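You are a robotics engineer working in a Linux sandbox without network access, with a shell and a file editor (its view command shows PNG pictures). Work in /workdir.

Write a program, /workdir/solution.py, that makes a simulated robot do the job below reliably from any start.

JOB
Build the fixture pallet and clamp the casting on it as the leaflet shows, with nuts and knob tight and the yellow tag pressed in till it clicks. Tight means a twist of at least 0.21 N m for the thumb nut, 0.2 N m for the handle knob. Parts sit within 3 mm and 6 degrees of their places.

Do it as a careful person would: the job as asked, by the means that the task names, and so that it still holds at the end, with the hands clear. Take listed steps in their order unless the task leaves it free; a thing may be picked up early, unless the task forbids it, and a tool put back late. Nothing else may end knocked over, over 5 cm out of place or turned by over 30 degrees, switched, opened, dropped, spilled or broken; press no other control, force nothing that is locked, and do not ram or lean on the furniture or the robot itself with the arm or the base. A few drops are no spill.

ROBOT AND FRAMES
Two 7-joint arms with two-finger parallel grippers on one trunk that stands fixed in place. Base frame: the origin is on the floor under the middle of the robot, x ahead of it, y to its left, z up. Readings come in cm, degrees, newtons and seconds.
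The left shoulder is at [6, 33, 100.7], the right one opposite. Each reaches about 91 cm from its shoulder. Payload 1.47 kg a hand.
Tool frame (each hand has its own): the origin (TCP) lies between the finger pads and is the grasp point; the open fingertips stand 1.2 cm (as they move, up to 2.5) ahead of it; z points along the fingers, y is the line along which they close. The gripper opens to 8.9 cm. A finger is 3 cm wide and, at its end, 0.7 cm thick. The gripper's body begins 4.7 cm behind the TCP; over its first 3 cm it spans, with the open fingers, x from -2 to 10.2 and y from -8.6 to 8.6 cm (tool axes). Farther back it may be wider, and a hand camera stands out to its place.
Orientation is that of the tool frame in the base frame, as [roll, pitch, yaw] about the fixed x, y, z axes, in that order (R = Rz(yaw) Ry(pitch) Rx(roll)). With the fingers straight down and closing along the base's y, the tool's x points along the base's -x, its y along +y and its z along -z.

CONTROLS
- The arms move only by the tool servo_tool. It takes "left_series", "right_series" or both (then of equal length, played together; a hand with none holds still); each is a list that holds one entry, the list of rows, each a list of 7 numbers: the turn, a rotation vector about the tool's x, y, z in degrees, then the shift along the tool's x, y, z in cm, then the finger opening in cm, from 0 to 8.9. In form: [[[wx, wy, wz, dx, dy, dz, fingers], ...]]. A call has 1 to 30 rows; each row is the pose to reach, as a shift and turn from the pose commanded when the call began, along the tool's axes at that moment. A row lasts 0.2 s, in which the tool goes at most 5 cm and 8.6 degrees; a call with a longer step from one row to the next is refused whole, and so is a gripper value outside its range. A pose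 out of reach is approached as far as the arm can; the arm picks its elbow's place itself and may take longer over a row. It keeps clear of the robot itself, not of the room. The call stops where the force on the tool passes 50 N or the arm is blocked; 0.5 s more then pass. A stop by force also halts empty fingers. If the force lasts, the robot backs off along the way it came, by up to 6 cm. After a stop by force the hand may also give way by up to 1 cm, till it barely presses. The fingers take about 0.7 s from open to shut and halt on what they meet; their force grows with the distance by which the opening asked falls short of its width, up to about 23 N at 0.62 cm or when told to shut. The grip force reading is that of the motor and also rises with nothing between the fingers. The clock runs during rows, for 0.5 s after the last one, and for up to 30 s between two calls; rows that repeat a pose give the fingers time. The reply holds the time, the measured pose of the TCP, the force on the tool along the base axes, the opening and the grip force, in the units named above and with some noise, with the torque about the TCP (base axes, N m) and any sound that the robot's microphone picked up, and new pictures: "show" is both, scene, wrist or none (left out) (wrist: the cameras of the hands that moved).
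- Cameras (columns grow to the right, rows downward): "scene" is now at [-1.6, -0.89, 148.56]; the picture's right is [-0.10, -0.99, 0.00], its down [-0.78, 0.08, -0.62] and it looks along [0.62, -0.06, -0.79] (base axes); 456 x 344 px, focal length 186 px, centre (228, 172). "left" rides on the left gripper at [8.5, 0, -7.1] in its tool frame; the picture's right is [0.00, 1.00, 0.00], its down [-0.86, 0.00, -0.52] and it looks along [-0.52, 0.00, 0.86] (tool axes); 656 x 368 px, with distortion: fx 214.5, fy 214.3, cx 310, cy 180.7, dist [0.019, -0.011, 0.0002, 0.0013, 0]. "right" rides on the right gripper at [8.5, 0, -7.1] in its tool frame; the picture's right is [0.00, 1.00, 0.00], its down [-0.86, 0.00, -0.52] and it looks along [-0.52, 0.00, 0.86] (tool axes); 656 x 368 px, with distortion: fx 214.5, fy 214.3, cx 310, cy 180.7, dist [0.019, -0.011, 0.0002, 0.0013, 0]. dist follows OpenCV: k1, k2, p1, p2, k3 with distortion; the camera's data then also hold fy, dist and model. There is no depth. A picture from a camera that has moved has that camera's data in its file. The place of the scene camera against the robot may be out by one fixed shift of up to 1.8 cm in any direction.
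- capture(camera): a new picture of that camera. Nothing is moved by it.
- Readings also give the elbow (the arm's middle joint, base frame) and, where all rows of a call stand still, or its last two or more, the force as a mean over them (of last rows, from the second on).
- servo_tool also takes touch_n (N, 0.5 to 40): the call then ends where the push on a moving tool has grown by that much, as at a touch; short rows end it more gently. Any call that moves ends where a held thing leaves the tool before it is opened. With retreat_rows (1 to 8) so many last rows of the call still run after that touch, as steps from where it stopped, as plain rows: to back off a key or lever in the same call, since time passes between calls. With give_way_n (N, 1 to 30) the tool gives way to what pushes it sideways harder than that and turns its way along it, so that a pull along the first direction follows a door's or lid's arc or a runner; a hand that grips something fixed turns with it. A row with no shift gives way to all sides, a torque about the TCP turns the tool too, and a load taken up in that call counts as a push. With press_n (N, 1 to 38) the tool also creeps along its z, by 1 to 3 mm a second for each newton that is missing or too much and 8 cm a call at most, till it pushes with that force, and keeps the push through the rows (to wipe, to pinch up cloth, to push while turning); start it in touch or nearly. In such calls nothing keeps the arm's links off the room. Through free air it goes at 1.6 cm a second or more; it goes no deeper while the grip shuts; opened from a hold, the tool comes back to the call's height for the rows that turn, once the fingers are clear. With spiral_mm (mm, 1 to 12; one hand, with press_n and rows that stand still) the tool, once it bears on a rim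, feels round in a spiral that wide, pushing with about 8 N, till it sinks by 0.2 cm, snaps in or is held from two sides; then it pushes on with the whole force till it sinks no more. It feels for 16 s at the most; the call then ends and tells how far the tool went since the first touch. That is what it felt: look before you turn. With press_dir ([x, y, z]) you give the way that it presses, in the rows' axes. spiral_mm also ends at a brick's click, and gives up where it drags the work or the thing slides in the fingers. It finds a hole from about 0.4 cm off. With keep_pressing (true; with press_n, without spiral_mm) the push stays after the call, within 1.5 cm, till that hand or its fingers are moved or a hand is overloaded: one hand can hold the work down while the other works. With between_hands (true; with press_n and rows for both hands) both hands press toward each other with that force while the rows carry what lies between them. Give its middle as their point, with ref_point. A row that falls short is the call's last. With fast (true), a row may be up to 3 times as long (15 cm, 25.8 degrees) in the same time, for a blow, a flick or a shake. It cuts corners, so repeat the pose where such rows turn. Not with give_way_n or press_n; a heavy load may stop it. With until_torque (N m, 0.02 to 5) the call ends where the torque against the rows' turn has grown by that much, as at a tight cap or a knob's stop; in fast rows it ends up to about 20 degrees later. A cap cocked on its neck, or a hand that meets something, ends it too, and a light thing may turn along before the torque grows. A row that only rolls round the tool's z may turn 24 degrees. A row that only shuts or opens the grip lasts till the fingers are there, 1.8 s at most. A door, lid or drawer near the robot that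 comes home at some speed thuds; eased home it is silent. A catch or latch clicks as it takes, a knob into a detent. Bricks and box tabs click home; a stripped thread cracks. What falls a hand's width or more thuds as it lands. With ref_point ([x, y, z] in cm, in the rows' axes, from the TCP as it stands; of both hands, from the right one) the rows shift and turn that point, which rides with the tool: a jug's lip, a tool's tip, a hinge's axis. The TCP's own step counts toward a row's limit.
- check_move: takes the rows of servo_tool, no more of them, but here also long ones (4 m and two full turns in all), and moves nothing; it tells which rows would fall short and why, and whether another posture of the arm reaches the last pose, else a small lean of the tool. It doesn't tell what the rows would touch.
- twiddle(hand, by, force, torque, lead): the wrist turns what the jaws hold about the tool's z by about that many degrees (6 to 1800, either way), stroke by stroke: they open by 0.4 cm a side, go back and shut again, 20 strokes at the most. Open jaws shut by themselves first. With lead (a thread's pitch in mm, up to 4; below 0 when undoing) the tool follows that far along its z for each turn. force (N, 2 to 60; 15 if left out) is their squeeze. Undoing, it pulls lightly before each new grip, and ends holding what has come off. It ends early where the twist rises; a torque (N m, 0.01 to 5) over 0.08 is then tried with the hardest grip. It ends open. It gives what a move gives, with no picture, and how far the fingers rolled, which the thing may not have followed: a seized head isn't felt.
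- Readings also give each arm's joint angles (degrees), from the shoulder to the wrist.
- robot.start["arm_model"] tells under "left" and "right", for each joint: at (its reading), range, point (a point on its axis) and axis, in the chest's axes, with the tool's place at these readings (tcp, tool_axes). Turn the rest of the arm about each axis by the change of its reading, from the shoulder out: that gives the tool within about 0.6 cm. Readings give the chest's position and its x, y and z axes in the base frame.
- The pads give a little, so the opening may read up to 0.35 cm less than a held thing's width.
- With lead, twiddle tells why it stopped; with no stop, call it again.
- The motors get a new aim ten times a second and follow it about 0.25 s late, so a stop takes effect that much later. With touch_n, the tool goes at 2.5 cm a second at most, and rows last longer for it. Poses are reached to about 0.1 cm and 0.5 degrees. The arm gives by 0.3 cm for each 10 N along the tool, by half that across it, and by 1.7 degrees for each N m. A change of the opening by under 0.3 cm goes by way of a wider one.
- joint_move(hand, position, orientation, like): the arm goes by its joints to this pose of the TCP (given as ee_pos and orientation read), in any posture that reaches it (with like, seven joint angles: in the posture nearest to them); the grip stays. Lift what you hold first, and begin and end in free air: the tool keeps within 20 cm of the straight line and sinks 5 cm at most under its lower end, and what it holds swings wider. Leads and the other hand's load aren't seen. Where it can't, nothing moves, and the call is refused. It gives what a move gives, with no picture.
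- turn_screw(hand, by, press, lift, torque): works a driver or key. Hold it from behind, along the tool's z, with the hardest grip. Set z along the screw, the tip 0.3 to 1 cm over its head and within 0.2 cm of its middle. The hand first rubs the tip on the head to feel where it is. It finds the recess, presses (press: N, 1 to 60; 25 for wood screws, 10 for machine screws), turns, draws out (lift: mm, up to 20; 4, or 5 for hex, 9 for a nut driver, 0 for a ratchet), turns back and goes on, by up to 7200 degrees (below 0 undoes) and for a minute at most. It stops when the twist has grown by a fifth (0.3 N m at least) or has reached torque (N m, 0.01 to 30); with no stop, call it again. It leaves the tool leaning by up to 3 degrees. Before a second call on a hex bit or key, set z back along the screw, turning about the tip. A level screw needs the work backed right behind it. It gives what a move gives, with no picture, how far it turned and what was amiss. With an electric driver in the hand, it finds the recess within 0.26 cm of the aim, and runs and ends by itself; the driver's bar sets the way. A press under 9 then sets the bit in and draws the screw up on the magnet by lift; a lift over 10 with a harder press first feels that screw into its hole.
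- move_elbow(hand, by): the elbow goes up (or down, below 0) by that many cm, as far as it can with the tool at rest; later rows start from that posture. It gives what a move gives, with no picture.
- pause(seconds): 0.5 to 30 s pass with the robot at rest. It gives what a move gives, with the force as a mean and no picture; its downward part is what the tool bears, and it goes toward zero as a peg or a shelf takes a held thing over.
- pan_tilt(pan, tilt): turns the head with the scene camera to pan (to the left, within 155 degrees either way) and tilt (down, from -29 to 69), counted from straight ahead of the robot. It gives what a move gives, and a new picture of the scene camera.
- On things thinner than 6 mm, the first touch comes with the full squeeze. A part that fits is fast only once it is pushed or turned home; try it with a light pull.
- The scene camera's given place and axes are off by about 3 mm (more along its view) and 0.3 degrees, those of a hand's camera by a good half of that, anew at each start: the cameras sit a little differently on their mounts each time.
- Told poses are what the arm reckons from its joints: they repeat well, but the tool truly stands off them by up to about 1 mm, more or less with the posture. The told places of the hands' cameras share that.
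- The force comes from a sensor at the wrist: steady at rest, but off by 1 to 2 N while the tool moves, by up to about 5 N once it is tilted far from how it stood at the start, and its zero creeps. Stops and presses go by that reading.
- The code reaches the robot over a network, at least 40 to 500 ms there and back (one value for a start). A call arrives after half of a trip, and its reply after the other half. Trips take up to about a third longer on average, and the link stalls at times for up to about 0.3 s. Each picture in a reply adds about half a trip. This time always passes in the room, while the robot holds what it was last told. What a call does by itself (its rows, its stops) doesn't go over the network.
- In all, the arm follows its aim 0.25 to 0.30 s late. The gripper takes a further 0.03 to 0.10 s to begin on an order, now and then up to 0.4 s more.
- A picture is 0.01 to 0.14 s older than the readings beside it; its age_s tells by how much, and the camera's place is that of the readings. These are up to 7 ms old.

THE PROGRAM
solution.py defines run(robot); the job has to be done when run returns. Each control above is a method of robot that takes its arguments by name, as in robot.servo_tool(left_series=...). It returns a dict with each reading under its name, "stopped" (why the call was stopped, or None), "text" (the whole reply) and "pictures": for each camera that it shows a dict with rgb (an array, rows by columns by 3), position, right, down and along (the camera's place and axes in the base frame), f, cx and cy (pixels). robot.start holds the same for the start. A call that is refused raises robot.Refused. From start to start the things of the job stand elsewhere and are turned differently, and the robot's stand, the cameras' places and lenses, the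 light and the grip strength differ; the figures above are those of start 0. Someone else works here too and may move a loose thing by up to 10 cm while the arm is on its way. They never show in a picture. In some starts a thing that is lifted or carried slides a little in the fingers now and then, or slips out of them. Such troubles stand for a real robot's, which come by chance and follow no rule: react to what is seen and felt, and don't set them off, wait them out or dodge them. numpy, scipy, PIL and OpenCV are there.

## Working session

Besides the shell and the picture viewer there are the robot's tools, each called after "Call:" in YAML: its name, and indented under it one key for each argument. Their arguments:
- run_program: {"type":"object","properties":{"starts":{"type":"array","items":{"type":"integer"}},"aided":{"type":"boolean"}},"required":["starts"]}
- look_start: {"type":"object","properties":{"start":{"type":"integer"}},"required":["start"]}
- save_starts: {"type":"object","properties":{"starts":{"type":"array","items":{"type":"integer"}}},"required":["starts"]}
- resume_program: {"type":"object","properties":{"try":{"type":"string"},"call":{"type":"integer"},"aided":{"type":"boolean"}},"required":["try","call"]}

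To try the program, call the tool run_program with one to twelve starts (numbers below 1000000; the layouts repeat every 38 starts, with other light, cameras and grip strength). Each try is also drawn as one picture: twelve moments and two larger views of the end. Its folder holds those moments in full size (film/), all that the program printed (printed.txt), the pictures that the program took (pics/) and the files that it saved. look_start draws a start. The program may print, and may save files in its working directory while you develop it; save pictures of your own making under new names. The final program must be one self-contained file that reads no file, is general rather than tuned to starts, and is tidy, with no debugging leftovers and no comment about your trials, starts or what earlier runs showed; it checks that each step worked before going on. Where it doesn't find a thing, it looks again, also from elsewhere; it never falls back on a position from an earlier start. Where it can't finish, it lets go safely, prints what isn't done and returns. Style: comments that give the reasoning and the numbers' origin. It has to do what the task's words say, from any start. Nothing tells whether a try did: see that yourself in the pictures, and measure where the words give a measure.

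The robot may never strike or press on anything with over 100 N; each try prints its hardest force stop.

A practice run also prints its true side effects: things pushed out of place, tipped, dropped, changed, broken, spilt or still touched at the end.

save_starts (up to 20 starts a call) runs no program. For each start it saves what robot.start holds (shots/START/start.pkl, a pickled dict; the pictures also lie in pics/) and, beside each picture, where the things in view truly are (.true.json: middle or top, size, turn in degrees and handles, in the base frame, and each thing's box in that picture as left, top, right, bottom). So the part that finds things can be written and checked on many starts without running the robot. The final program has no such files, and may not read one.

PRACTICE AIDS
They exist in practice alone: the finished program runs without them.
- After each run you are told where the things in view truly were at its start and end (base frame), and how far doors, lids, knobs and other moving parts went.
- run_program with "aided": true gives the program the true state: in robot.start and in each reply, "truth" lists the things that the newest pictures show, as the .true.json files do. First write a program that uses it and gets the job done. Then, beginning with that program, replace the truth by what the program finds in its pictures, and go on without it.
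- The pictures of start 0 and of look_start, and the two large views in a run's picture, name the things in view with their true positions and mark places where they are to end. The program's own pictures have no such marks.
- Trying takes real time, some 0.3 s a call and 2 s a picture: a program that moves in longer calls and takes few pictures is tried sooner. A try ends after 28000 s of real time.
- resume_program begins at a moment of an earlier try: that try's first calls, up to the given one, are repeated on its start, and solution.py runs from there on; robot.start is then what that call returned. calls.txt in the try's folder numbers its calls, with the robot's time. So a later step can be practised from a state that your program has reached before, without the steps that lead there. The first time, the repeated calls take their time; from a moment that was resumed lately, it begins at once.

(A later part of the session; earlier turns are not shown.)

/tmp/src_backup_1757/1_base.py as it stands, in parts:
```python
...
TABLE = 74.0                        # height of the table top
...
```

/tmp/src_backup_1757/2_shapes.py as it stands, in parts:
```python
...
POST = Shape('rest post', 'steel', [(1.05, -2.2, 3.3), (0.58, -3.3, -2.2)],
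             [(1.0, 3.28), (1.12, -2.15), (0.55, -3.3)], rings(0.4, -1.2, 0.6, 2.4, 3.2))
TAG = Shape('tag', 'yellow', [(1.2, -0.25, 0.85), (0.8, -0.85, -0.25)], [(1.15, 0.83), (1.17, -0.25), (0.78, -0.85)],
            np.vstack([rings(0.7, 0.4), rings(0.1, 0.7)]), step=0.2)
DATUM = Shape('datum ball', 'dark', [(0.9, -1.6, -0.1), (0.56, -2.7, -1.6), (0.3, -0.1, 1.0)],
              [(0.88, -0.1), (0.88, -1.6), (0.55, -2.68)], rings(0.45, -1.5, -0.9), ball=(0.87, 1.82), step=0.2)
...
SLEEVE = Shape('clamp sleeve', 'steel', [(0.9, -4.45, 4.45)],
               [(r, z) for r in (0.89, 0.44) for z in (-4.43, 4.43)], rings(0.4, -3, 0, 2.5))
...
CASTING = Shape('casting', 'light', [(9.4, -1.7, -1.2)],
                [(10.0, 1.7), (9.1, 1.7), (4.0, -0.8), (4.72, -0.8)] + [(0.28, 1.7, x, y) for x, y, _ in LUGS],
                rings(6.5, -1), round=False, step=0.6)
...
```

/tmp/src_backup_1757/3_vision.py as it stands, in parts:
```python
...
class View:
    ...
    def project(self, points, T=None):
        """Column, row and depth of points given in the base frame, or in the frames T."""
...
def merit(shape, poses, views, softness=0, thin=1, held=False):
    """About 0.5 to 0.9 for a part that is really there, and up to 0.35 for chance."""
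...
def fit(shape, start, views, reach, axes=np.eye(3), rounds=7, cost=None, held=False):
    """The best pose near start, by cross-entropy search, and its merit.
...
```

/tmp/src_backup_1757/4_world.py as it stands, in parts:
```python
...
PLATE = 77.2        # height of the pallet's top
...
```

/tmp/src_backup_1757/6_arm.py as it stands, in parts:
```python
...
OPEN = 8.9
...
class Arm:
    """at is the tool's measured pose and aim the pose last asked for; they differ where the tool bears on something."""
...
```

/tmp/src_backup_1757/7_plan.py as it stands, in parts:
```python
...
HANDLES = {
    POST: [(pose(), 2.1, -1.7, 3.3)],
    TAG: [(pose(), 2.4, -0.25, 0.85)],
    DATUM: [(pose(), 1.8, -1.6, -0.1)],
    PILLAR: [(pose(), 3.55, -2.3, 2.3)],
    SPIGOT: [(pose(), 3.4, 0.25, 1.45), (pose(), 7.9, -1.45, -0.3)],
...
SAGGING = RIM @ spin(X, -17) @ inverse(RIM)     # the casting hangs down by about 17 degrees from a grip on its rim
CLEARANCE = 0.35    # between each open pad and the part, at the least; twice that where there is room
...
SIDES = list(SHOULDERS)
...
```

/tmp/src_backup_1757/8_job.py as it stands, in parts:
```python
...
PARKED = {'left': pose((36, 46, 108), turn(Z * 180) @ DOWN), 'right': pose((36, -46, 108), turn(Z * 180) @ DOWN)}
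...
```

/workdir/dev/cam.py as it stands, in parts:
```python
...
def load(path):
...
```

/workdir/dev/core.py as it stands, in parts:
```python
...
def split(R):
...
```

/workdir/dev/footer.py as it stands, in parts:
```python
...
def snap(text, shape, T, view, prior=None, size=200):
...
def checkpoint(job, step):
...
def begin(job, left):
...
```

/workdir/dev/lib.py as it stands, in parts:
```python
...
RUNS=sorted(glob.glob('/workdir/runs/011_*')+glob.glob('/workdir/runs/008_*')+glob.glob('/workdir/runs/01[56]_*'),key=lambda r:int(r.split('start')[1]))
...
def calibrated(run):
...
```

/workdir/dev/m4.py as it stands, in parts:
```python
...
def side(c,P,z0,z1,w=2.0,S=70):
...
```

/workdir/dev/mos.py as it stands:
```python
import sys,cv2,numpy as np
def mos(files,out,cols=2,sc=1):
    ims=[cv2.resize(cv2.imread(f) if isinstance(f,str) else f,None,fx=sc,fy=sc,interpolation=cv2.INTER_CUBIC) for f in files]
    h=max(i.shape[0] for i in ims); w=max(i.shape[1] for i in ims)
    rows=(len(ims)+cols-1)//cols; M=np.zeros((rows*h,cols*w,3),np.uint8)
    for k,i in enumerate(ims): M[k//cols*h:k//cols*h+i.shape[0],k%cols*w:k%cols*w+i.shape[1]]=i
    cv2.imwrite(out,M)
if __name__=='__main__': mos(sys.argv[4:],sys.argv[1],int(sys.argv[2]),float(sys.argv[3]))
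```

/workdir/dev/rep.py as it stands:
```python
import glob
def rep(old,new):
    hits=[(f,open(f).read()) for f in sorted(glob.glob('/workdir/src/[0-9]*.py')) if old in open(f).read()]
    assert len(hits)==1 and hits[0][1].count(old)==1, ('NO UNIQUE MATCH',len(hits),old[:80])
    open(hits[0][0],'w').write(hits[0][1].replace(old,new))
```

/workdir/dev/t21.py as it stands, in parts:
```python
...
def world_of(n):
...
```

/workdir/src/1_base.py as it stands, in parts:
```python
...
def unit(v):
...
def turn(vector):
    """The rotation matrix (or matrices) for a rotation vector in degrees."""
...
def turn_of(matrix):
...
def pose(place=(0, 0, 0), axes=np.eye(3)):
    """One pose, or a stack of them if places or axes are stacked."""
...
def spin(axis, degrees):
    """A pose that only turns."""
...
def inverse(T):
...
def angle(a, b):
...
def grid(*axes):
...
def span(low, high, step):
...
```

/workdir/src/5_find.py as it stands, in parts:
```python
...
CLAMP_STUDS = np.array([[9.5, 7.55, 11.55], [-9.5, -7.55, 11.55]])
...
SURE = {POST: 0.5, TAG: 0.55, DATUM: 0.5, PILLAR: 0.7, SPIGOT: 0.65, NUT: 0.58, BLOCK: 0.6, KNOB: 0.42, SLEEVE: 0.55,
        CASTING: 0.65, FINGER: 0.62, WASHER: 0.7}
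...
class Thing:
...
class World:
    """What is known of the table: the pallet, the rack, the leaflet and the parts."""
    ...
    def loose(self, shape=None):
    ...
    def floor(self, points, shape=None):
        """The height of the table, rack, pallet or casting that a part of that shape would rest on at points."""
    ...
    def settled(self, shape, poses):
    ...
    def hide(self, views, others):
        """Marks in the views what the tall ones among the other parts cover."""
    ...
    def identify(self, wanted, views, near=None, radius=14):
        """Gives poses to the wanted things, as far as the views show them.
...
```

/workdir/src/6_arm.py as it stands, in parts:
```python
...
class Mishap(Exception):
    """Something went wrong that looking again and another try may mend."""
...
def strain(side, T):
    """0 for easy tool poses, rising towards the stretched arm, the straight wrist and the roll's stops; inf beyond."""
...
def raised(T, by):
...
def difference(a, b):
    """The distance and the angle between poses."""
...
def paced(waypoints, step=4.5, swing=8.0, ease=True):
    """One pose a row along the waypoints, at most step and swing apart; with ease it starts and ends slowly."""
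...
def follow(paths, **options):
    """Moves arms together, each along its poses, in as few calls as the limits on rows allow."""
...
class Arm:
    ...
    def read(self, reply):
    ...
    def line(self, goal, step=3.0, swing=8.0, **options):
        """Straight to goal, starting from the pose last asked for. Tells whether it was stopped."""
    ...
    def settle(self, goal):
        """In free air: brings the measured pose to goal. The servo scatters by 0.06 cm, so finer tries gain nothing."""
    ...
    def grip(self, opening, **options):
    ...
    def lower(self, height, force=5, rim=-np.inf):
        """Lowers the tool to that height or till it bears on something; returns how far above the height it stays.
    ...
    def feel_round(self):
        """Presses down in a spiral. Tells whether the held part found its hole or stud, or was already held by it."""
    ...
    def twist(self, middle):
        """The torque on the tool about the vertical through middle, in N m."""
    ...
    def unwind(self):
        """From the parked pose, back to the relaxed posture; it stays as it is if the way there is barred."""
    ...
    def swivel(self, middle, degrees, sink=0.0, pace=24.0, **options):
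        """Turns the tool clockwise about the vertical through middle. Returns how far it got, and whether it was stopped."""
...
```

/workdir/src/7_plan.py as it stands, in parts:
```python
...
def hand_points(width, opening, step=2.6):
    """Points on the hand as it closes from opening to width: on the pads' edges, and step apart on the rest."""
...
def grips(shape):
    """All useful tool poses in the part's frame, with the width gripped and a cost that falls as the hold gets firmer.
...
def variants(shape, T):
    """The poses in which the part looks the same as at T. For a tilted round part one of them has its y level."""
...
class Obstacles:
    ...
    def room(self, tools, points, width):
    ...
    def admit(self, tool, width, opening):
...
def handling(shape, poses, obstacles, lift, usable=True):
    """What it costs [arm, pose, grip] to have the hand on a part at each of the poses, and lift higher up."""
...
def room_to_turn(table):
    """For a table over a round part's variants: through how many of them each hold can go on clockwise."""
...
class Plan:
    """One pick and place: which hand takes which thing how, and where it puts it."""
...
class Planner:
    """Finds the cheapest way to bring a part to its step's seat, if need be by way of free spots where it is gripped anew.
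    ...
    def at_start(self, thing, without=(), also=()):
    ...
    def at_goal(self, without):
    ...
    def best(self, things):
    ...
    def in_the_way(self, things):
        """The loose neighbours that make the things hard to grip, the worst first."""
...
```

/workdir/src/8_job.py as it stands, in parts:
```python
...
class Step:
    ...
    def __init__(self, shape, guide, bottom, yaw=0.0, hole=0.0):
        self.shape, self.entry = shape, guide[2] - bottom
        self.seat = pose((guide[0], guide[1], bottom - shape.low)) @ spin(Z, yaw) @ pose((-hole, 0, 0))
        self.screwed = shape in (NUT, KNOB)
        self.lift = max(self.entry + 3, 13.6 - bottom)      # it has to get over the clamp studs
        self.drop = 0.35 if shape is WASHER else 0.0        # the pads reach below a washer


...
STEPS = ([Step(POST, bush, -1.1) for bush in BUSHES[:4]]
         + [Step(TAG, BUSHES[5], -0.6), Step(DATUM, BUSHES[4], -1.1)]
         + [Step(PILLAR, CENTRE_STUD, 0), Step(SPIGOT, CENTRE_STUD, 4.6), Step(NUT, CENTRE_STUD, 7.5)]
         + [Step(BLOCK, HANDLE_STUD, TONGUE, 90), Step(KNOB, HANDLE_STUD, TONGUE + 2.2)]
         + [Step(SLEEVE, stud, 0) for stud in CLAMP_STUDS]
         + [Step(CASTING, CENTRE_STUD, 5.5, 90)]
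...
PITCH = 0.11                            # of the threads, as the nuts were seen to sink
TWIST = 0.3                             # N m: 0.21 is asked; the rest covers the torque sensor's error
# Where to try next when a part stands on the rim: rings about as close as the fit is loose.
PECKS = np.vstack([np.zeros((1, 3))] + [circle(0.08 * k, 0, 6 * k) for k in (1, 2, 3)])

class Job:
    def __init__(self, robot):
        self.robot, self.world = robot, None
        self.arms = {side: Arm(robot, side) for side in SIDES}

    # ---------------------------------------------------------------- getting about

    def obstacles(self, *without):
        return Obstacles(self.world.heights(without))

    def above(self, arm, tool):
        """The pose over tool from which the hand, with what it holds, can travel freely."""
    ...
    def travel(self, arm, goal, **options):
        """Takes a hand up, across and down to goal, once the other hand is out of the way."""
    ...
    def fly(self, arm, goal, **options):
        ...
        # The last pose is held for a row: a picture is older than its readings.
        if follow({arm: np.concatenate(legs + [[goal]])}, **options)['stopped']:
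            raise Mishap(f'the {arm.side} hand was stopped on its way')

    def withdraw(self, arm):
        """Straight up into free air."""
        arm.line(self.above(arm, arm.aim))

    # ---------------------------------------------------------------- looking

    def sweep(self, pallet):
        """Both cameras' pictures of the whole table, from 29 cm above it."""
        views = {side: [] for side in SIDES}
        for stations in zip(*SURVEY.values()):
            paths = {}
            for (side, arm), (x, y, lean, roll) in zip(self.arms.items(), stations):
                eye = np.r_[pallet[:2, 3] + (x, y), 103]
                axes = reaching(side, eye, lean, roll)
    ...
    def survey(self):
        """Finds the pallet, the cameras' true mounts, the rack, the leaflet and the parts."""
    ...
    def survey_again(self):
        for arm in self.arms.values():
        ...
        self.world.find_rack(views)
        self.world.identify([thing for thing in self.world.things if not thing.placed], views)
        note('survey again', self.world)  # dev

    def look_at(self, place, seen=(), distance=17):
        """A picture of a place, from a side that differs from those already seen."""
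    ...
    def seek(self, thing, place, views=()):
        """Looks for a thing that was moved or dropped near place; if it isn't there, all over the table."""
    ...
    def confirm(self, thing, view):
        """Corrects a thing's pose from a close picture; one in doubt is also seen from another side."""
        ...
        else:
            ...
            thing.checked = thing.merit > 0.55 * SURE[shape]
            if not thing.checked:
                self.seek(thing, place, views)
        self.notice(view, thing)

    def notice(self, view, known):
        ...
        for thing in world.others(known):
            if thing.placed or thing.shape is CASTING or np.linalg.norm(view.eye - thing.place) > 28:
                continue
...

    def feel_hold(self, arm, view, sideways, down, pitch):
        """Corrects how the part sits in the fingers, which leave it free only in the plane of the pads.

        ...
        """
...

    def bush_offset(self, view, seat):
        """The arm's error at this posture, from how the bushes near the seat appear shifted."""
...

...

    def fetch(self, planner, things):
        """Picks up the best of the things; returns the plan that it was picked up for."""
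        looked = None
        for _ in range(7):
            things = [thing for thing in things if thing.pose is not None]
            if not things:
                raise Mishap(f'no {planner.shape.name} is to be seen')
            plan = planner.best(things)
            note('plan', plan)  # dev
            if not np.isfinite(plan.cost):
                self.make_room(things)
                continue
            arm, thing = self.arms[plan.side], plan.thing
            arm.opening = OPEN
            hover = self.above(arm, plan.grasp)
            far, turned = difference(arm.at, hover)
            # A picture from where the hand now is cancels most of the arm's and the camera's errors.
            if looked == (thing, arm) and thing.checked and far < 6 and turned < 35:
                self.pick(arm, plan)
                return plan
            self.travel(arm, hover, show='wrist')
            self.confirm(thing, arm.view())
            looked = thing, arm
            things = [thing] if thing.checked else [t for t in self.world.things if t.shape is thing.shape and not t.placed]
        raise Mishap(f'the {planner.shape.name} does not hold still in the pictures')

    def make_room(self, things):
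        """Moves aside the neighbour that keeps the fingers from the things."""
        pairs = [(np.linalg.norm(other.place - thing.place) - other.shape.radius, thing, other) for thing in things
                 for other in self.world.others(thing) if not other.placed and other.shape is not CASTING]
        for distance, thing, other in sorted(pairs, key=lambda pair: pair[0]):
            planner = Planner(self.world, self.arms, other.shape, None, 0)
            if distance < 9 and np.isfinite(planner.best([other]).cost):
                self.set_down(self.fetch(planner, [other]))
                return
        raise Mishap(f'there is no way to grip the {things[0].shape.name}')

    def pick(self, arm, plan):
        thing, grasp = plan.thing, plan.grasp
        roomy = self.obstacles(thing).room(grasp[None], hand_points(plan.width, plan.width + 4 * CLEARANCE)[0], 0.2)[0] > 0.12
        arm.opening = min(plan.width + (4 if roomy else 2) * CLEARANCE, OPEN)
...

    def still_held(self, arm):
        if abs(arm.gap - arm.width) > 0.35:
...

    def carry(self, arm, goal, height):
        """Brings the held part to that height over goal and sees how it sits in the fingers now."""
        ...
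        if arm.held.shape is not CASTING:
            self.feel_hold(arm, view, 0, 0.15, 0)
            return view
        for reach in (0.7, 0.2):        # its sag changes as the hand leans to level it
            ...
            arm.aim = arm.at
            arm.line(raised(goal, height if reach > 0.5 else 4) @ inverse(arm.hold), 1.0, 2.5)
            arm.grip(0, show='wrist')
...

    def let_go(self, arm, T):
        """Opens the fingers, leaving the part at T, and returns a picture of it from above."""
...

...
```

```bash
cd /workdir/dev; python - <<'E'
from rep import rep
s=open('../src/8_job.py').read()
def between(a,b): 
    i=s.index(a); return s[i:s.index(b,i)] if b else s[i:]
rep('''        self.lift = max(self.entry + 3, 13.6 - bottom)      # it has to get over the clamp studs
''','''        self.lift = max(self.entry, CLAMP_STUDS[0, 2] - bottom) + SLIDE     # it has to get over the clamp studs
''')
rep(between("# Where to try next when","\n\nclass Job"),'')
rep('''        self.robot, self.world = robot, None
        self.arms = {side: Arm(robot, side) for side in SIDES}
''','''        self.robot, self.world, self.sounds = robot, None, []
        self.arms = {side: Arm(robot, side, self.sounds) for side in SIDES}
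        self.at_seat = None     # the part that has been brought to the present step's seat
''')
rep('''    # ---------------------------------------------------------------- looking
''','''    def relax(self):
        """The arms pick their elbows' places themselves, and over many moves the shoulder joints wind up against each other."""
        for arm in self.arms.values():
            if max(abs(arm.joints[[0, 2, 4]])) > 110:
                self.fly(arm, PARKED[arm.side])
                arm.unwind()
                note('unwound', arm.side, arm.joints)  # dev

    # ---------------------------------------------------------------- looking
''')
rep('''        self.world.identify([thing for thing in self.world.things if not thing.placed], views)
''','''        self.world.identify([thing for thing in self.world.loose() if thing is not self.at_seat and not thing.perched], views)
''')
rep('''            if not thing.checked:
                self.seek(thing, place, views)
''','''            if not thing.checked:
                world.blanks.append((shape, place))
                self.seek(thing, place, views)
''')
rep('''            if thing.placed or thing.shape is CASTING or np.linalg.norm(view.eye - thing.place) > 28:''',
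'''            if thing.placed or thing.perched or thing.shape is CASTING or np.linalg.norm(view.eye - thing.place) > 28:''')
rep(between("    def feel_hold(","    def bush_offset"),'''    def check_hold(self, arm, view):
        """Notices if the part has slid down or swung between the pads.

        The pose that it was gripped in is known better than one picture can tell, so only a clear change counts.
        """
        shape, start = arm.held.shape, arm.at @ arm.hold
        level = unit(np.cross(arm.at[:3, 1], Z))
        axes = np.transpose([level, arm.at[:3, 1], np.cross(level, arm.at[:3, 1])])
        to_beat = max(fit(shape, start, [view], (0.06, 0.04, 0.08, 0, 1.5, 0), axes, 5, held=True)[1], 0.15) + 0.2
        slide, swing = grid(span(0, min(SLIDE, 2 * shape.radius), 0.25), np.arange(-30, 31, 5)).T
        poses = pose(arm.at[:3, 3]) @ spin(axes[:, 1], swing) @ pose(-arm.at[:3, 3]) @ raised(start, -slide)
        T, score = max((fit(shape, T, [view], (0.1, 0, 0.15, 0, 3, 0), axes, 6, held=True)
                        for T in poses[np.argsort(-merit(shape, poses, [view], 1.5, held=True))[:3]]), key=lambda r: r[1])
        pixels = np.hypot(*np.subtract(view.project(shape.surface, T), view.project(shape.surface, start))[:2]).max()
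        snap(f'hold {to_beat - 0.2:.2f} other {score:.2f} {(T - start)[:3, 3] @ axes} {turn_of(T[:3, :3] @ start[:3, :3].T) @ axes[:, 1]:.0f} px {pixels:.0f}', shape, start, view, T)  # dev
        if score > to_beat and pixels > 3:
            note('slide')  # dev
            arm.hold = inverse(arm.at) @ T

''')
rep(between("    def fetch(","    def still_held"),'''    def fetch(self, planner, things):
        """Picks up the best of the things; returns the plan that it was picked up for."""
        looked = None
        for _ in range(9):
            things = [thing for thing in things if thing.pose is not None]
            if not things:
                raise Mishap(f'no {planner.shape.name} is to be seen')
            plan = planner.best(things)
            note('plan', plan)  # dev
            if plan.cost > LAST_RESORT and any(self.move_aside(other) for other in planner.in_the_way(things)):
                continue
            if not np.isfinite(plan.cost):
                raise Mishap(f'there is no way to grip the {planner.shape.name}')
            arm, thing = self.arms[plan.side], plan.thing
            arm.opening = OPEN
            hover = self.above(arm, plan.grasp)
            far, turned = difference(arm.at, hover)
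            # A picture from where the hand now is cancels most of the arm's and the camera's errors.
            if looked == (thing, arm) and (thing.checked or thing.perched) and far < 6 and turned < 35:
                self.pick(arm, plan)
                return plan
            self.travel(arm, hover, show='wrist')
            if not thing.perched:
                self.confirm(thing, arm.view())
            looked = thing, arm
            things = [thing] if thing.checked or thing.perched else self.world.loose(thing.shape)
        raise Mishap(f'the {planner.shape.name} does not hold still in the pictures')

    def move_aside(self, thing):
        """Puts a thing on a spot where it is out of the way; tells whether there was a way to."""
        planner = Planner(self.world, self.arms, thing.shape)
        possible = planner.best([thing]).cost < LAST_RESORT
        note('aside', thing, possible)  # dev
        if possible:
            self.set_down(self.fetch(planner, [thing]))
        return possible

    def clear_round(self, casting):
        """The casting will overhang the pallet. What it would keep the fingers from is moved away first."""
        for thing in self.world.loose():
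            if thing.pose is not None and thing.shape is not CASTING and np.linalg.norm(thing.place - casting.place) < 30:
                planner = Planner(self.world, self.arms, thing.shape)
                now, later = planner.at_start(thing)[1].min(), planner.at_start(thing, self.world.loose(CASTING), [casting])[1].min()
                if later > now + 1:
                    self.move_aside(thing)

    def pick(self, arm, plan):
        thing, grasp, width = plan.thing, plan.grasp, plan.width
        # As wide as there is room for: the closing fingers then make up for an error in the part's place.
        others, openings = self.obstacles(thing), np.minimum(width + CLEARANCE * np.array([7, 4, 2]), OPEN)
        arm.opening = next((opening for opening in openings if others.admit(grasp, width, opening)), openings[-1])
        # Quickly to 1 cm over whatever stands near the fingers, and from there by feel.
        near = raised(grasp, 1 - min(self.obstacles().room(grasp[None], hand_points(width, OPEN)[0], 1.6)[0], -1))
        over = raised(near, max(arm.at[2, 3] - near[2, 3], 0))
        arm.aim, thing.checked, thing.perched = arm.at, False, False
        follow({arm: np.concatenate([paced([arm.at, over]), [over], paced([over, near], 2.5)])})
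        arm.settle(near)
        if arm.lower(grasp[2, 3] + 0.08, 7) > 0.3:
            raise Mishap(f'the fingers met something on the way to the {thing.shape.name}')
        arm.grip(0)
        error = inverse(arm.at) @ grasp
        note('gripped', arm.gap, error[:3, 3], turn_of(error[:3, :3]))  # dev
        if not -0.4 < arm.gap - width < 0.3:
            self.world.blanks += [(thing.shape, thing.place)] * int(arm.gap < width - 1)
            arm.grip(min(max(width, arm.gap) + 2 * CLEARANCE, OPEN))
            raise Mishap(f'the fingers did not close well on the {thing.shape.name}')
        # The pads centre the part along the closing line and leave it as it lay in their plane.
        arm.hold = pose(error[:3, 3] * (1, 0, 1), turn(turn_of(error[:3, :3]) * Y)) @ plan.hold
        if thing.shape is CASTING:
            arm.hold = arm.hold @ inverse(SAGGING)
        arm.held, arm.width, thing.pose = thing, float(arm.gap), None
        # Slowly at first, since it may be on a pin or in a hole.
        arm.line(raised(arm.aim, {SLEEVE: 4, CASTING: 7}.get(thing.shape, 1.5)), 1.0)

''')
rep('''            self.feel_hold(arm, view, 0, 0.15, 0)
''','''            self.check_hold(arm, view)
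''')
rep('''raised(goal, height if reach > 0.5 else 4) @''','''raised(goal, height if reach > 0.5 else 4.5) @''')
rep(between("    def let_go(",None),'''    def let_go(self, arm, **options):
        arm.held = None
        arm.grip(min(arm.gap + 2 * CLEARANCE + 0.1, OPEN))
        self.withdraw(arm)
        arm.grip(OPEN, **options)

    def poise(self, arm, goal, height):
        """Lines the held part up over goal, at least that high; returns the tool's pose with the part at goal."""
        tool = goal @ inverse(arm.hold)
        arm.settle(raised(tool, max(arm.at[2, 3] - tool[2, 3], height)))
        return tool

    def set_down(self, plan):
        """Puts the held part on a free spot, to be gripped anew."""
        arm, thing = self.arms[plan.side], plan.thing
        self.carry(arm, plan.goal, SLIDE)
        height = self.poise(arm, plan.goal, 1)[2, 3]
        arm.lower(height - 0.3, 4, height)
        thing.pose = pose((*(arm.at @ arm.hold)[:2, 3], plan.goal[2, 3]), plan.goal[:3, :3])
        thing.leaning, thing.moved = False, True
        self.let_go(arm)

    def insert(self, arm, step, seat):
        """Lowers the held part into its bush or onto its stud; tells whether it was felt to go all the way."""
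        height = self.poise(arm, seat, step.entry + 1)[2, 3]
        # A nut gets only as far as the thread's start, 0.15 to 0.5 past the stud's tip.
        home = step.entry - 0.15 if step.screwed else 0.22
        left = arm.lower(height + step.drop, 5, height + step.entry)
        note(f'  insert left {left:.2f} of {step.entry:.2f}', (arm.at - seat @ inverse(arm.hold))[:2, 3], arm.force)  # dev
        self.still_held(arm)
        if left > home:
            guided = arm.feel_round()
            left = arm.lower(height + step.drop, 8)
            note(f'  spiral {guided} left {left:.2f}', (arm.at - seat @ inverse(arm.hold))[:2, 3], arm.force)  # dev
            self.still_held(arm)
            if not (guided or step.screwed or left + step.drop < step.entry - 0.35):
                raise Mishap(f'the {step.shape.name} does not go in')
        return left <= home

    def snapped(self):
        return self.sounds[-1:] == ['snap']

    def click(self, arm):
        """Presses the tag till it is heard to snap in and stays in when let go.

        Between tries it can right itself in the open fingers, which then take it a little higher up.
        """
        for force in (10, 20, 30):
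            arm.lower(arm.at[2, 3] - 1.5, force)
            arm.grip(arm.width + 2 * CLEARANCE)
            note('  press', force, self.sounds)  # dev
            if self.snapped():
                return
            arm.line(raised(arm.aim, 0.15))
            arm.grip(0)
        raise Mishap('the tag does not click')

    # ---------------------------------------------------------------- screwing

    def start_thread(self, arm):
        """Turns the held nut with a light push till a pull shows that the thread has caught."""
        for _ in range(4):
            middle = (arm.at @ arm.hold)[:3, 3]
            arc = pose(middle) @ spin(Z, -np.arange(10, 201, 10)) @ pose(-middle) @ arm.aim
            free = strain(arm.side, arc) + self.obstacles().cost(arc, arm.width) < LAST_RESORT
            degrees = max(10 * np.argmin(np.r_[free, False]), 50)
            arm.line(raised(arm.aim, -0.2))         # 4 N, by the arm's give
            turned, _ = arm.swivel(middle, degrees, PITCH * degrees / 360, until_torque=0.15)
            arm.line(raised(arm.aim, 0.2))
            before = arm.at[2, 3]
            arm.line(raised(arm.aim, 0.3))
            note(f'  thread turned {turned:.0f} rise {arm.at[2, 3] - before:.2f}', arm.force)  # dev
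            self.still_held(arm)
            if arm.at[2, 3] - before < 0.17:
                arm.line(raised(arm.aim, -0.3))
                return
            arm.swivel(middle, -turned)
            arm.lower(arm.at[2, 3] - 1, 4, arm.at[2, 3] - 0.3)
            arm.feel_round()
            arm.line(raised(arm.aim, 0.1))
            arm.lower(arm.at[2, 3] - 1, 4, arm.at[2, 3] - 0.3)
        raise Mishap(f'the {arm.held.shape.name} does not take the thread')

    def screwing_grip(self, thing, seat):
        """The hand, its pose at the seat and the stroke that turn a nut fastest."""
        holds, _, costs = grips(thing.shape)
        poses = variants(thing.shape, seat)
        centred = np.linalg.norm(np.cross(holds[:, :3, 3] - Z * np.mean(HANDLES[thing.shape][0][2:]), holds[:, :3, 2]), axis=1) < 0.6
        table = handling(thing.shape, poses, self.obstacles(thing), 1.5, centred)
        stroke = 15 * room_to_turn(table)
        straight = (holds[:, 2, 2] < -0.999) & (abs(holds[:, 0, 3]) < 0.01)
        seconds = 360 * (0.4 / np.where(straight, 24, 8) + 4 / np.maximum(stroke, 1))       # for one turn
        far = np.array([difference(seat, arm.at)[0] for arm in self.arms.values()])
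        cost = seconds / 8 + 0.3 * table + 2 * costs + far[:, None, None] / 25
        k, p, g = np.unravel_index(cost.argmin(), cost.shape)
        if not np.isfinite(cost.min()) or stroke[k, p, g] < 30:
            raise Mishap(f'there is no room to turn the {thing.shape.name}')
        return self.arms[SIDES[k]], poses[p] @ holds[g], stroke[k, p, g]

    def stroke(self, arm, middle, degrees):
        """Turns the gripped nut, fast while it runs freely. Returns how far it got and whether it is tight.

        Tight is two slow turns that the twist ends, or in which the pads slip under nearly as much.
        """
        idle, stops = arm.twist(middle), 0
        turned, stopped = arm.swivel(middle, degrees, until_torque=0.12)
        note(f'  stroke {turned:.0f} {stopped}', arm.force, arm.torque)  # dev
        while stopped and degrees - turned > 10 and stops < 2:
            more, stopped = arm.swivel(middle, min(degrees - turned, 120), pace=5, until_torque=TWIST)
            note(f'   slow +{more:.0f} {stopped} twist {arm.twist(middle) - idle:.2f}', arm.force, arm.torque)  # dev
            stopped |= abs(arm.twist(middle) - idle) > 0.8 * TWIST
            turned, stops = turned + more, stops + stopped
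        return turned, stops == 2

    def tighten(self, thing, seat):
        """Runs a nut down its thread, stroke by stroke, till it is tight."""
        middle, width = thing.place.copy(), HANDLES[thing.shape][0][1]
        arm, tool, degrees = self.screwing_grip(thing, pose((*middle[:2], seat[2, 3])))
        tool_height = tool[2, 3] - seat[2, 3]       # over the nut's middle
        note('screwing', arm.side, degrees, angle(tool[:3, 2], -Z))  # dev
        opening = arm.opening = width + 2 * CLEARANCE + 0.1
        over = raised(tool, middle[2] - seat[2, 3] + 2)
        self.travel(arm, over)
        arm.settle(over)
        if arm.lower(middle[2] + tool_height + 0.08, 7) > 0.3:
            raise Mishap(f'the fingers met something on the way to the {thing.shape.name}')
        arm.aim = pose((*tool[:2, 3], arm.aim[2, 3]), tool[:3, :3])
        for total in range(0, 14 * 360, degrees):       # the longest thread has 10 turns
            arm.grip(0)
            if abs(arm.gap - width) > 0.35:
                raise Mishap(f'the {thing.shape.name} is not on its stud')
            if not total:       # in case the thread has yet to catch
                arm.line(raised(arm.aim, -0.15))
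            turned, tight = self.stroke(arm, middle, degrees)
            if tight:
                thing.pose = seat
                return self.let_go(arm)
            arm.grip(opening)
            arm.swivel(middle, -turned)
            thing.pose = raised(thing.pose, -min(PITCH * turned / 360, thing.place[2] - seat[2, 3]))
            if (lag := arm.aim[2, 3] - tool_height - thing.place[2]) > 0.25:
                arm.line(raised(arm.aim, -lag))
        raise Mishap(f'the {thing.shape.name} does not get tight')

    # ---------------------------------------------------------------- the job

    def inspect(self, step, seat, view, felt):
        """Makes sure from pictures that the part is on its seat, or a nut on its stud; if not, it counts as loose again.

        The pictures tell heights only to 0.5 cm. So if it was felt to go home, it takes more to doubt that.
        """
        world, shape, thing, views = self.world, step.shape, self.at_seat, [view]
        reckoned, thing.pose = thing.pose, None
        while True:
            world.hide(views, [other for other in world.others() if other.place[2] > seat[2, 3]
                               or np.linalg.norm((other.place - seat[:3, 3])[:2]) > 3])
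            reach = (0.06, 0.06, 0.2, 0, 0, 0 if shape.round else 3)
            T, score = max((fit(shape, raised(seat, up), views, reach, rounds=6) for up in span(0, step.entry, 0.8)),
                           key=lambda result: result[1] - (0.15 if felt else 0.03) * (result[0][2, 3] > seat[2, 3] + 0.5))
            proud = T[2, 3] > seat[2, 3] + 0.5
            snap(f'seated {score:.2f} {(T - seat)[:3, 3]} {difference(T, seat)[1]:.1f} felt {felt}', shape, T, views[-1], seat)  # dev
            if len(views) == 2 or felt and not proud and score > 0.55 * SURE[shape]:
                break
            views.append(self.look_at(seat[:3, 3], views))
        self.at_seat = None
        if score > (0.8 if felt and proud else 0.4) * SURE[shape]:
            if proud and not step.screwed or shape is TAG and not self.snapped():
                thing.pose, thing.perched = T, True
                return
        elif felt:
            world.identify([thing], views, seat[:3, 3], 12)
            if thing.merit > 0.9 * SURE[shape] and np.linalg.norm((thing.place - seat[:3, 3])[:2]) > 1:
                return
        else:
            self.seek(thing, seat[:3, 3], views)
            if thing.pose is not None:
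                return
        self.at_seat, thing.pose = thing, reckoned

    def bring(self, step, seat):
        """Fetches a part for the step, puts it on its seat and lets go; a nut is left with its thread caught."""
        world, planner = self.world, Planner(self.world, self.arms, step.shape, step)
        things = world.loose(step.shape)
        if all(thing.pose is None for thing in things):
            self.survey_again()
        # One that has fallen on the pallet goes first.
        things = [thing for thing in things if thing.pose is not None and world.floor(thing.place) > PLATE - 1][:1] or things
        for _ in range(5):
            plan = self.fetch(planner, things)
            if plan.final:
                break
            self.set_down(plan)
            things = [plan.thing]
        else:
            raise Mishap(f'the {step.shape.name} does not come to lie well')
        arm, thing, goal = self.arms[plan.side], plan.thing, raised(plan.goal, -step.drop)
        view = self.carry(arm, goal, 7.5 if step.shape is CASTING else step.entry + SLIDE)
        if step.shape in (POST, TAG, DATUM):
            goal = pose(self.bush_offset(view, goal)) @ goal
        self.at_seat, thing.pose = thing, None
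        felt = self.insert(arm, step, goal)
        if step.screwed:
            self.start_thread(arm)
            thing.pose, arm.held = pose((*(arm.at @ arm.hold)[:2, 3], seat[2, 3] + step.entry - 0.4)), None
            arm.grip(arm.gap + 2 * CLEARANCE + 0.1)
            return
        if step.shape is TAG:
            self.click(arm)
        thing.pose = seat
        self.let_go(arm, show='wrist')
        self.inspect(step, seat, arm.view(), felt or step.shape is TAG)
        if not self.at_seat:
            raise Mishap(f'the {step.shape.name} is not on its seat')

    def fit_part(self, step):
        """One step of the leaflet. After a mishap at the seat it first sees how far the part got."""
        seat = self.world.pallet @ step.seat
        self.relax()
        if self.at_seat:
            if self.at_seat.pose is None:       # it slipped from the fingers there
                self.at_seat.pose = raised(seat, (step.entry - 0.3) * step.screwed)
            self.inspect(step, seat, self.look_at(seat[:3, 3]), False)
        if not self.at_seat:
            if step.shape is CASTING:
                self.clear_round(Thing(CASTING, seat))
            self.bring(step, seat)
        if step.screwed:
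            self.tighten(self.at_seat, seat)
        self.at_seat.placed, self.at_seat = True, None

    def free_hands(self):
        """The hands go up and put down what they hold. Returns what has fallen from them, and from where."""
        fallen = []
        for arm in self.arms.values():
            arm.aim, thing = arm.at, arm.held
            if not thing and arm.opening == 0:
                self.let_go(arm)
            self.withdraw(arm)
            if thing and arm.gap > 0.4:
                arm.width, self.at_seat = float(arm.gap), None
                self.put_aside(arm)
            elif thing and thing is not self.at_seat:
                fallen.append((thing, np.r_[arm.at[:2, 3], TABLE + 2]))
            arm.held = None
            arm.grip(OPEN)
        return fallen

    def put_aside(self, arm):
        """Sets the held part down in the attitude that it has, on the handiest free spot."""
        thing, now = arm.held, arm.at @ arm.hold
        spots = np.reshape(Planner(self.world, self.arms, thing.shape).spots(thing, 20)[0], (-1, 1, 3))
        goals = pose(spots, turn(np.outer(np.arange(0, 360, 30), Z)) @ now[:3, :3]).reshape(-1, 4, 4)
        goals = self.world.settled(thing.shape, goals)
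        tools = goals @ inverse(arm.hold)
        cost = strain(arm.side, tools) + strain(arm.side, raised(tools, 12)) + np.dot((1 / 30, 1 / 180), difference(tools, arm.at)) \\
            + np.minimum(self.obstacles().cost(tools, arm.width), LAST_RESORT)
        self.set_down(Plan(0, thing, arm.side, now, 0, goals[cost.argmin()], False))

    def insist(self, step):
        for attempt in range(7):
            try:
                if attempt:
                    for thing, place in self.free_hands():
                        self.seek(thing, place)
                if attempt == 3:        # something that was moved unseen may be in the way
                    self.survey_again()
                return self.fit_part(step)
            except (Mishap, self.robot.Refused) as mishap:
                print(f'{step.shape.name}: {mishap}')
                note('MISHAP', mishap)  # dev
        raise Mishap(f'the {step.shape.name} could not be fitted')

    def leave(self):
        for _ in range(3):
            with contextlib.suppress(Mishap, self.robot.Refused):
                if any(arm.opening < OPEN for arm in self.arms.values()):
                    self.free_hands()
                for arm in self.arms.values():
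                    self.fly(arm, PARKED[arm.side])
                return


def run(robot):
    job, left = Job(robot), list(STEPS)
    begin(job, left)  # dev
    try:
        job.survey()
        while left:
            checkpoint(job, left[0])  # dev
            job.insist(left[0])
            left.pop(0)
    except (Mishap, robot.Refused) as mishap:
        print(f'Stopped: {mishap}. Not done:', ', '.join(step.shape.name for step in left))
    if job.world:
        job.leave()
''')
E
cat > t12.py <<'E'
"""offline planner test: plays the whole job on the survey data with ideal moves"""
from lib import *
cv2.setNumThreads(1)
class A: pass
def note(*a): pass
def one(run):
    views,scene,truth,P,err=calibrated(run); W=World(P); W.rack,W.leaflet=pickle.load(open(run+'/fix.pkl','rb'))
    for th,(n,T,m,l) in zip(W.things,pickle.load(open(run+'/found.pkl','rb'))): th.pose,th.merit,th.leaning=T,m,l
    arms={s:A() for s in SIDES}
    for s in SIDES: arms[s].at=PARKED[s]; arms[s].side=s
    J=Job.__new__(Job); J.world=W; J.arms=arms
    out=[f'{run.split("start")[1]} {P[0,3]:.0f},{P[1,3]:.0f}:']; t0=time.time(); worst=[0]; hops=[0]
    def show(p):
        a,b=angle(p.grasp[:3,2],-Z),angle((p.goal@inverse(p.hold))[:3,2],-Z); worst[0]=max(worst[0],p.cost,3.5*(max(a,b)>31))
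        out.append(f'{p.side[0]}{p.cost:.1f}'+(f'[{a:.0f},{b:.0f}]' if a>1 or b>1 else ''))
    def aside(th):
        p=Planner(W,arms,th.shape).best([th]); out.append(f'<{th.shape.name.split()[-1][:4]} ')
        if p.cost<LAST_RESORT: show(p); th.pose=p.goal; th.leaning=False; th.moved=True; hops[0]+=1
        out.append('>'); worst[0]=9; return p.cost<LAST_RESORT
    J.move_aside=aside
    for st in STEPS:
        seat=P@st.seat; pl=Planner(W,arms,st.shape,st)
        things=[t for t in W.loose(st.shape) if t.pose is not None]
        before=len(out); worst[0]=0; out.append(' '+st.shape.name.split()[-1][:4]+':')
        if not things: out.append('NONE'); continue
        if st.shape is CASTING: J.clear_round(Thing(CASTING,seat))
        for hop in range(7):
            p=pl.best(things)
            if p.cost>LAST_RESORT and any(aside(o) for o in pl.in_the_way(things)): continue
            if not np.isfinite(p.cost): worst[0]=9; out.append(f'INF(goal {pl.at_goal(())[1].min():.1f}, start {[round(float(pl.at_start(t)[1].min()),1) for t in things]} {[t.place.round(1).tolist() for t in things]})'); break
            show(p)
            p.thing.pose=p.goal; p.thing.leaning=False; p.thing.moved=True; things=[p.thing]
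            if p.final: break
            out.append('>'); hops[0]+=1
        p.thing.pose=seat; p.thing.placed=True
        if st.screwed:
            try:
                arm,tool,stroke=J.screwing_grip(p.thing,seat); out.append(f'({arm.side[0]}{stroke}@{angle(tool[:3,2],-Z):.0f})'); worst[0]=max(worst[0],3.5*(stroke<100))
            except Mishap as m: out.append('(NOSCREW)'); worst[0]=9
        if worst[0]<3.5: del out[before:]
    return ''.join(out)+f' hops {hops[0]} {time.time()-t0:.0f}s'
if __name__=='__main__':
    from multiprocessing import Pool
    with Pool(2) as p:
        for o in p.imap(one,RUNS if len(sys.argv)<2 else [r for r in RUNS if r.split('start')[1] in sys.argv[1:]]): print(o)
E
time python t12.py
```

```text
0 63,-4: tag:r3.8[30,30] ball:r3.6[15,15] nut:r4.3[1,60](r300@0) nut:l6.6[0,30]>l2.7[30,30](l120@30) nut:r5.5>r2.9[60,30](r285@0) hops 2 12s
1 58,1: fing:l4.6[30,60] hops 0 11s
2 63,-4: ball:r4.9[45,45] fing:l4.2[15,15] fing:INF(goal 0.4, start [2.2] [[57.4, -17.9, 75.4]]) hops 0 9s
3 58,11: ball:r3.4[45,45] fing:r3.7[30,30] fing:INF(goal 0.4, start [6.1] [[46.6, -3.2, 75.3]]) nut:l4.5[30,30](l285@0) nut:l6.0>l2.9[60,30](l300@0) hops 1 9s
4 63,11: ball:r4.5[45,45] slee:r4.7[45,45] nut:r5.1[15,15]>l1.8[15,15](l270@0) nut:r7.3[14,15]>r3.9[60,30](l300@0) hops 2 17s
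5 68,1: post:r3.6[30,30] post:r8.9[30,60]>r3.0[30,60] post:<slee r3.0[15,15]>r10.1[30,30]>r3.3[60,30] tag:r4.0[30,30] ball:r4.8[60,60] slee:l2.9[45,45] fing:r6.2>l3.1[30,30] wash:l4.0[30,30] hops 4 22s
6 68,11: post:r2.5[45,45] tag:r3.4[45,45] ball:<slee r3.0[15,15]>r6.4[60,60] cast:<nut l3.1>l1.5 fing:r6.3>l3.2[30,30] fing:INF(goal 0.4, start [inf] [[56.5, -1.6, 74.5]]) nut:r5.4[45,45](l300@0) hops 3 20s
7 63,6: post:r4.4[45,45] ball:r3.7[45,45] slee:r3.9[45,45] fing:r7.4[45,45]>r1.6 hops 1 12s
8 58,1: post:r3.8[30,60] pill:r3.2[45,45] fing:r3.6[15,15] hops 0 9s
9 63,6: ball:l10.4[45,45]>r3.6[45,45] pill:r6.5[15,15]>r2.6[60,30] slee:r3.9[45,45] fing:l4.1[15,15] fing:l6.0[28,0]>l1.8 nut:l4.0[15,15](l135@15) hops 3 14s
10 63,-4: slee:r3.1[45,45] hops 0 9s
11 63,6: post:r6.6>r3.0[30,60] post:r8.7[30,30]>r3.4[45,45] ball:r4.0[60,60] pill:<slee r3.0[15,15]>r7.4[15,15]>r2.7[60,30] nut:r4.0>l1.7[15,15](l135@15) hops 5 21s
12 58,6: ball:r3.7[15,15] nut:r8.1[29,15]>l4.5[30,60](l300@0) nut:r9.3[30,30]>r3.7[60,30](r270@0) hops 2 18s
13 68,1: ball:r9.2>r4.9[45,45] slee:r4.5[45,45] wash:l4.0[30,30] nut:r5.1>l2.9[30,30](l105@30) nut:r3.5[30,30](r300@0) hops 2 19s
14 48,6: hops 0 11s
15 58,11: ball:r3.8[45,45] slee:r3.7[30,30] nut:l2.5[31,30](l300@0) hops 0 11s
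16 63,-4: ball:r3.8[45,45] hops 0 10s
17 53,1: post:r7.4[15,15]>r3.4[60,30] fing:r3.5[15,15] hops 1 14s
18 63,1: post:r4.3[45,45] tag:<pill r3.6[15,15]>r8.6[60,60]>r1.3 ball:r3.6[45,45] fing:r7.1[18,0]>l2.9[15,15] fing:r3.5 nut:r3.8[30,30](l120@15) hops 3 19s
19 63,16: tag:l5.4[11,45]>l1.4 ball:l8.5[30,30]>l2.6[15,15] slee:l4.1[30,30] hops 2 15s
20 53,-4: hops 0 14s
21 53,11: post:r6.7[15,15]>r3.4[60,30] fing:INF(goal 0.4, start [inf] [[44.3, -2.2, 74.5]]) hops 1 16s
22 58,11: post:r3.4[30,60] ball:r3.4[45,45] slee:r3.6[30,30] cast:<fing r3.8>l1.3 nut:r3.7[15,15]>l0.3(l285@0) nut:l6.4[15,15]>l3.2[60,30](l300@0) hops 3 19s
23 53,6: post:r5.8>r2.9[30,60] post:r6.6[15,15]>r3.3[60,30] fing:l4.7[30,30] fing:l6.5[5,30]>l1.6 hops 3 27s
24 53,11: post:l7.4[15,15]>r3.4[60,30] pill:r3.6[45,45] hops 1 18s
25 63,1: ball:r3.6[45,45] nut:r3.7[30,30](l120@15) hops 0 13s
26 68,6: post:r3.8[30,30] post:r6.2[60,60] ball:r33.7[45,45]>r4.5[60,60] slee:r5.2[15,15]>l2.6[30,30] fing:l4.1[45,45] nut:l3.7[30,30](l105@30) hops 2 25s
27 53,1: hops 0 16s
28 63,1: post:r4.0[45,45] ball:r4.1[60,60] pill:r8.2[21,15]>r2.7[45,45] nut:r3.7[30,30](l135@30) hops 1 15s
29 53,11: pill:r4.9>l2.6[60,30] nut:l5.7>l3.0[60,30](l300@0) hops 2 17s
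30 63,1: ball:r3.9[45,45] fing:l3.5[30,30] nut:r3.7[30,30](l135@30) hops 0 14s
31 63,1: tag:<slee r2.9>r2.4[15,15] ball:r3.6[45,45] fing:r5.8>l2.9[15,15] fing:r3.6 nut:INF(goal 0.0, start [2.7] [[73.5, -11.0, 74.8]])(r300@0) hops 2 25s
32 48,11: nut:r4.8[12,45]>r0.2(l285@0) hops 1 14s
33 58,11: ball:r3.8[45,45] nut:r4.9[12,15]>l0.3(l300@0) hops 2 16s
34 58,-4: tag:r3.6[30,30] fing:r5.9>l2.7[15,15] hops 1 19s
35 58,11: ball:r3.8[45,45] slee:r3.6[45,45] nut:r4.9[21,45]>l0.3(l300@0) hops 1 13s
36 53,11: fing:INF(goal 0.4, start [inf] [[43.1, -2.6, 74.5]]) hops 0 17s
37 53,6: post:r8.2>r3.4[60,30] hops 1 22s
real	5m19.671s
user	9m12.290s
sys	0m2.289s
```

```bash
cd /workdir/dev; cat > t22.py <<'E'
"""why no plan: n:step:x,y[:shape step]"""
from t21 import *
class A: pass
def setup(n,k):
    W,V=world_of(n); arms={s:A() for s in SIDES}
    for s in SIDES: arms[s].at=PARKED[s]; arms[s].side=s
    return W,arms
def play(W,k,keep):
    for st in STEPS[:k]:
        things=[t for t in W.things if t.shape is st.shape and not t.placed and t.pose is not None and t is not keep]
        if things: things[0].pose=W.pallet@st.seat; things[0].placed=True
def desc(shape,g):
    H,Wd,C=grips(shape); T=H[g]; return f'(p{np.degrees(np.arctan2(np.hypot(T[0,2],T[1,2]),-T[2,2])):.0f} w{Wd[g]} t{T[:3,3]} c{C[g]:.1f})'
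if __name__=='__main__':
  for a in sys.argv[1:]:
    n,k,c,*o=a.split(':'); k=int(k); c=np.array([float(x) for x in c.split(',')]); W,arms=setup(n,k); st=STEPS[int(o[0]) if o else k]
    th=min((t for t in W.things if t.shape is st.shape and t.pose is not None),key=lambda t:np.linalg.norm(t.place[:2]-c)); play(W,k,th)
    pl=Planner(W,arms,st.shape,st)
    starts,table=pl.at_start(th); print('==',a,st.shape.name,th.place,th.pose[:3,2],'lean' if th.leaning else '')
    ok=np.flatnonzero(np.isfinite(table).any((0,1))); print(' start ok',len(ok),[desc(st.shape,g)+f'{table[:,:,g].min():.1f}' for g in ok[np.argsort(table[:,:,ok].min((0,1)))][:4]])
    ok2=np.flatnonzero(np.isfinite(pl.at_goal([th])[1]).any((0,1))); print(' goal ok',len(ok2),'common',len(set(ok)&set(ok2)), 'best', pl.best([th]).cost,'aside',Planner(W,arms,st.shape).best([th]).cost)
E
python t22.py 2:15:57.4,-17.9 2:0:57.4,-17.9:15 3:15:46.6,-3.2 3:0:46.6,-3.2:15 6:13:56.5,-1.6:15 6:11:56.5,-1.6:15 6:0:56.5,-1.6:15 21:13:44.3,-2.2:15 21:0:44.3,-2.2:15 36:13:43,-2.6:15 36:0:43,-2.6:15 31:19:73.5,-11 31:0:73.5,-11:8
```

```text
== 2:15:57.4,-17.9 clamp finger [ 57.44 -17.93  75.35] [-0.01 -0.39 -0.92] lean
 start ok 17 ['(p45 w1.8 t[ 0.71 -0.    2.12] c0.7)2.2', '(p45 w1.8 t[ 0.42 -0.    1.84] c0.4)2.4', '(p60 w1.8 t[1.23 0.   1.87] c0.6)2.4', '(p45 w1.8 t[ 0.57 -0.    1.98] c0.5)2.4']
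 goal ok 448 common 0 best inf aside 6.463882292245233
== 2:0:57.4,-17.9:15 clamp finger [ 57.44 -17.93  75.35] [-0.01 -0.39 -0.92] lean
 start ok 34 ['(p45 w1.8 t[ 0.71 -0.    2.12] c0.7)2.2', '(p30 w1.8 t[0.47 0.   1.81] c0.2)2.3', '(p30 w1.8 t[ 0.47 -0.    1.81] c0.2)2.3', '(p30 w1.8 t[0.57 0.   1.98] c0.4)2.4']
 goal ok 2008 common 14 best 7.370957157970706 aside 6.269486262784314
== 3:15:46.6,-3.2 clamp finger [46.64 -3.24 75.26] [-0.04 -0.44 -0.9 ] lean
 start ok 1 ['(p75 w4.8 t[0.   2.44 1.53] c2.9)6.1']
 goal ok 420 common 0 best inf aside inf
== 3:0:46.6,-3.2:15 clamp finger [46.64 -3.24 75.26] [-0.04 -0.44 -0.9 ] lean
 start ok 1 ['(p30 w4.8 t[0.   0.72 2.21] c2.2)5.1']
 goal ok 2074 common 1 best 9.559101645509871 aside 8.428857114301037
== 6:13:56.5,-1.6:15 clamp finger [56.51 -1.61 74.5 ] [0. 0. 1.] 
 start ok 0 []
 goal ok 1635 common 0 best inf aside inf
== 6:11:56.5,-1.6:15 clamp finger [56.51 -1.61 74.5 ] [0. 0. 1.] 
 start ok 2 ['(p30 w1.8 t[-0.23  0.    2.41] c1.0)2.8', '(p30 w1.8 t[-0.23  0.    2.41] c1.0)3.0']
 goal ok 1925 common 2 best 7.209165923158798 aside 6.078921391949963
== 6:0:56.5,-1.6:15 clamp finger [56.51 -1.61 74.5 ] [0. 0. 1.] 
 start ok 2 ['(p30 w1.8 t[-0.23  0.    2.41] c1.0)2.8', '(p30 w1.8 t[-0.23  0.    2.41] c1.0)3.0']
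 goal ok 1944 common 2 best 7.209165923158798 aside 6.078921391949963
== 21:13:44.3,-2.2:15 clamp finger [44.27 -2.22 74.5 ] [0. 0. 1.] 
 start ok 0 []
 goal ok 1674 common 0 best inf aside inf
== 21:0:44.3,-2.2:15 clamp finger [44.27 -2.22 74.5 ] [0. 0. 1.] 
 start ok 0 []
 goal ok 2074 common 0 best inf aside inf
== 36:13:43,-2.6:15 clamp finger [43.07 -2.55 74.5 ] [0. 0. 1.] 
 start ok 0 []
 goal ok 1690 common 0 best inf aside inf
== 36:0:43,-2.6:15 clamp finger [43.07 -2.55 74.5 ] [0. 0. 1.] 
 start ok 0 []
 goal ok 2077 common 0 best inf aside inf
== 31:19:73.5,-11 thumb nut [ 73.53 -11.05  74.8 ] [ 0. -0. -1.] 
 start ok 4 ['(p135 w2.75 t[-0.83  0.   -1.94] c1.0)2.7', '(p150 w2.75 t[-0.22  0.   -2.08] c1.0)2.8', '(p150 w2.75 t[ 0.22  0.   -2.08] c1.0)2.8', '(p165 w2.75 t[-0.4   0.   -2.06] c1.0)4.0']
 goal ok 120 common 0 best inf aside 6.090157821164441
== 31:0:73.5,-11:8 thumb nut [ 73.53 -11.05  74.8 ] [ 0. -0. -1.] 
 start ok 6 ['(p150 w2.75 t[-0.22  0.   -2.08] c1.0)2.8', '(p150 w2.75 t[ 0.22  0.   -2.08] c1.0)3.5', '(p165 w2.75 t[-0.4   0.   -2.06] c1.0)3.6', '(p165 w2.75 t[ 0.4   0.   -2.06] c1.0)3.6']
 goal ok 214 common 0 best inf aside 6.090157821164441
```

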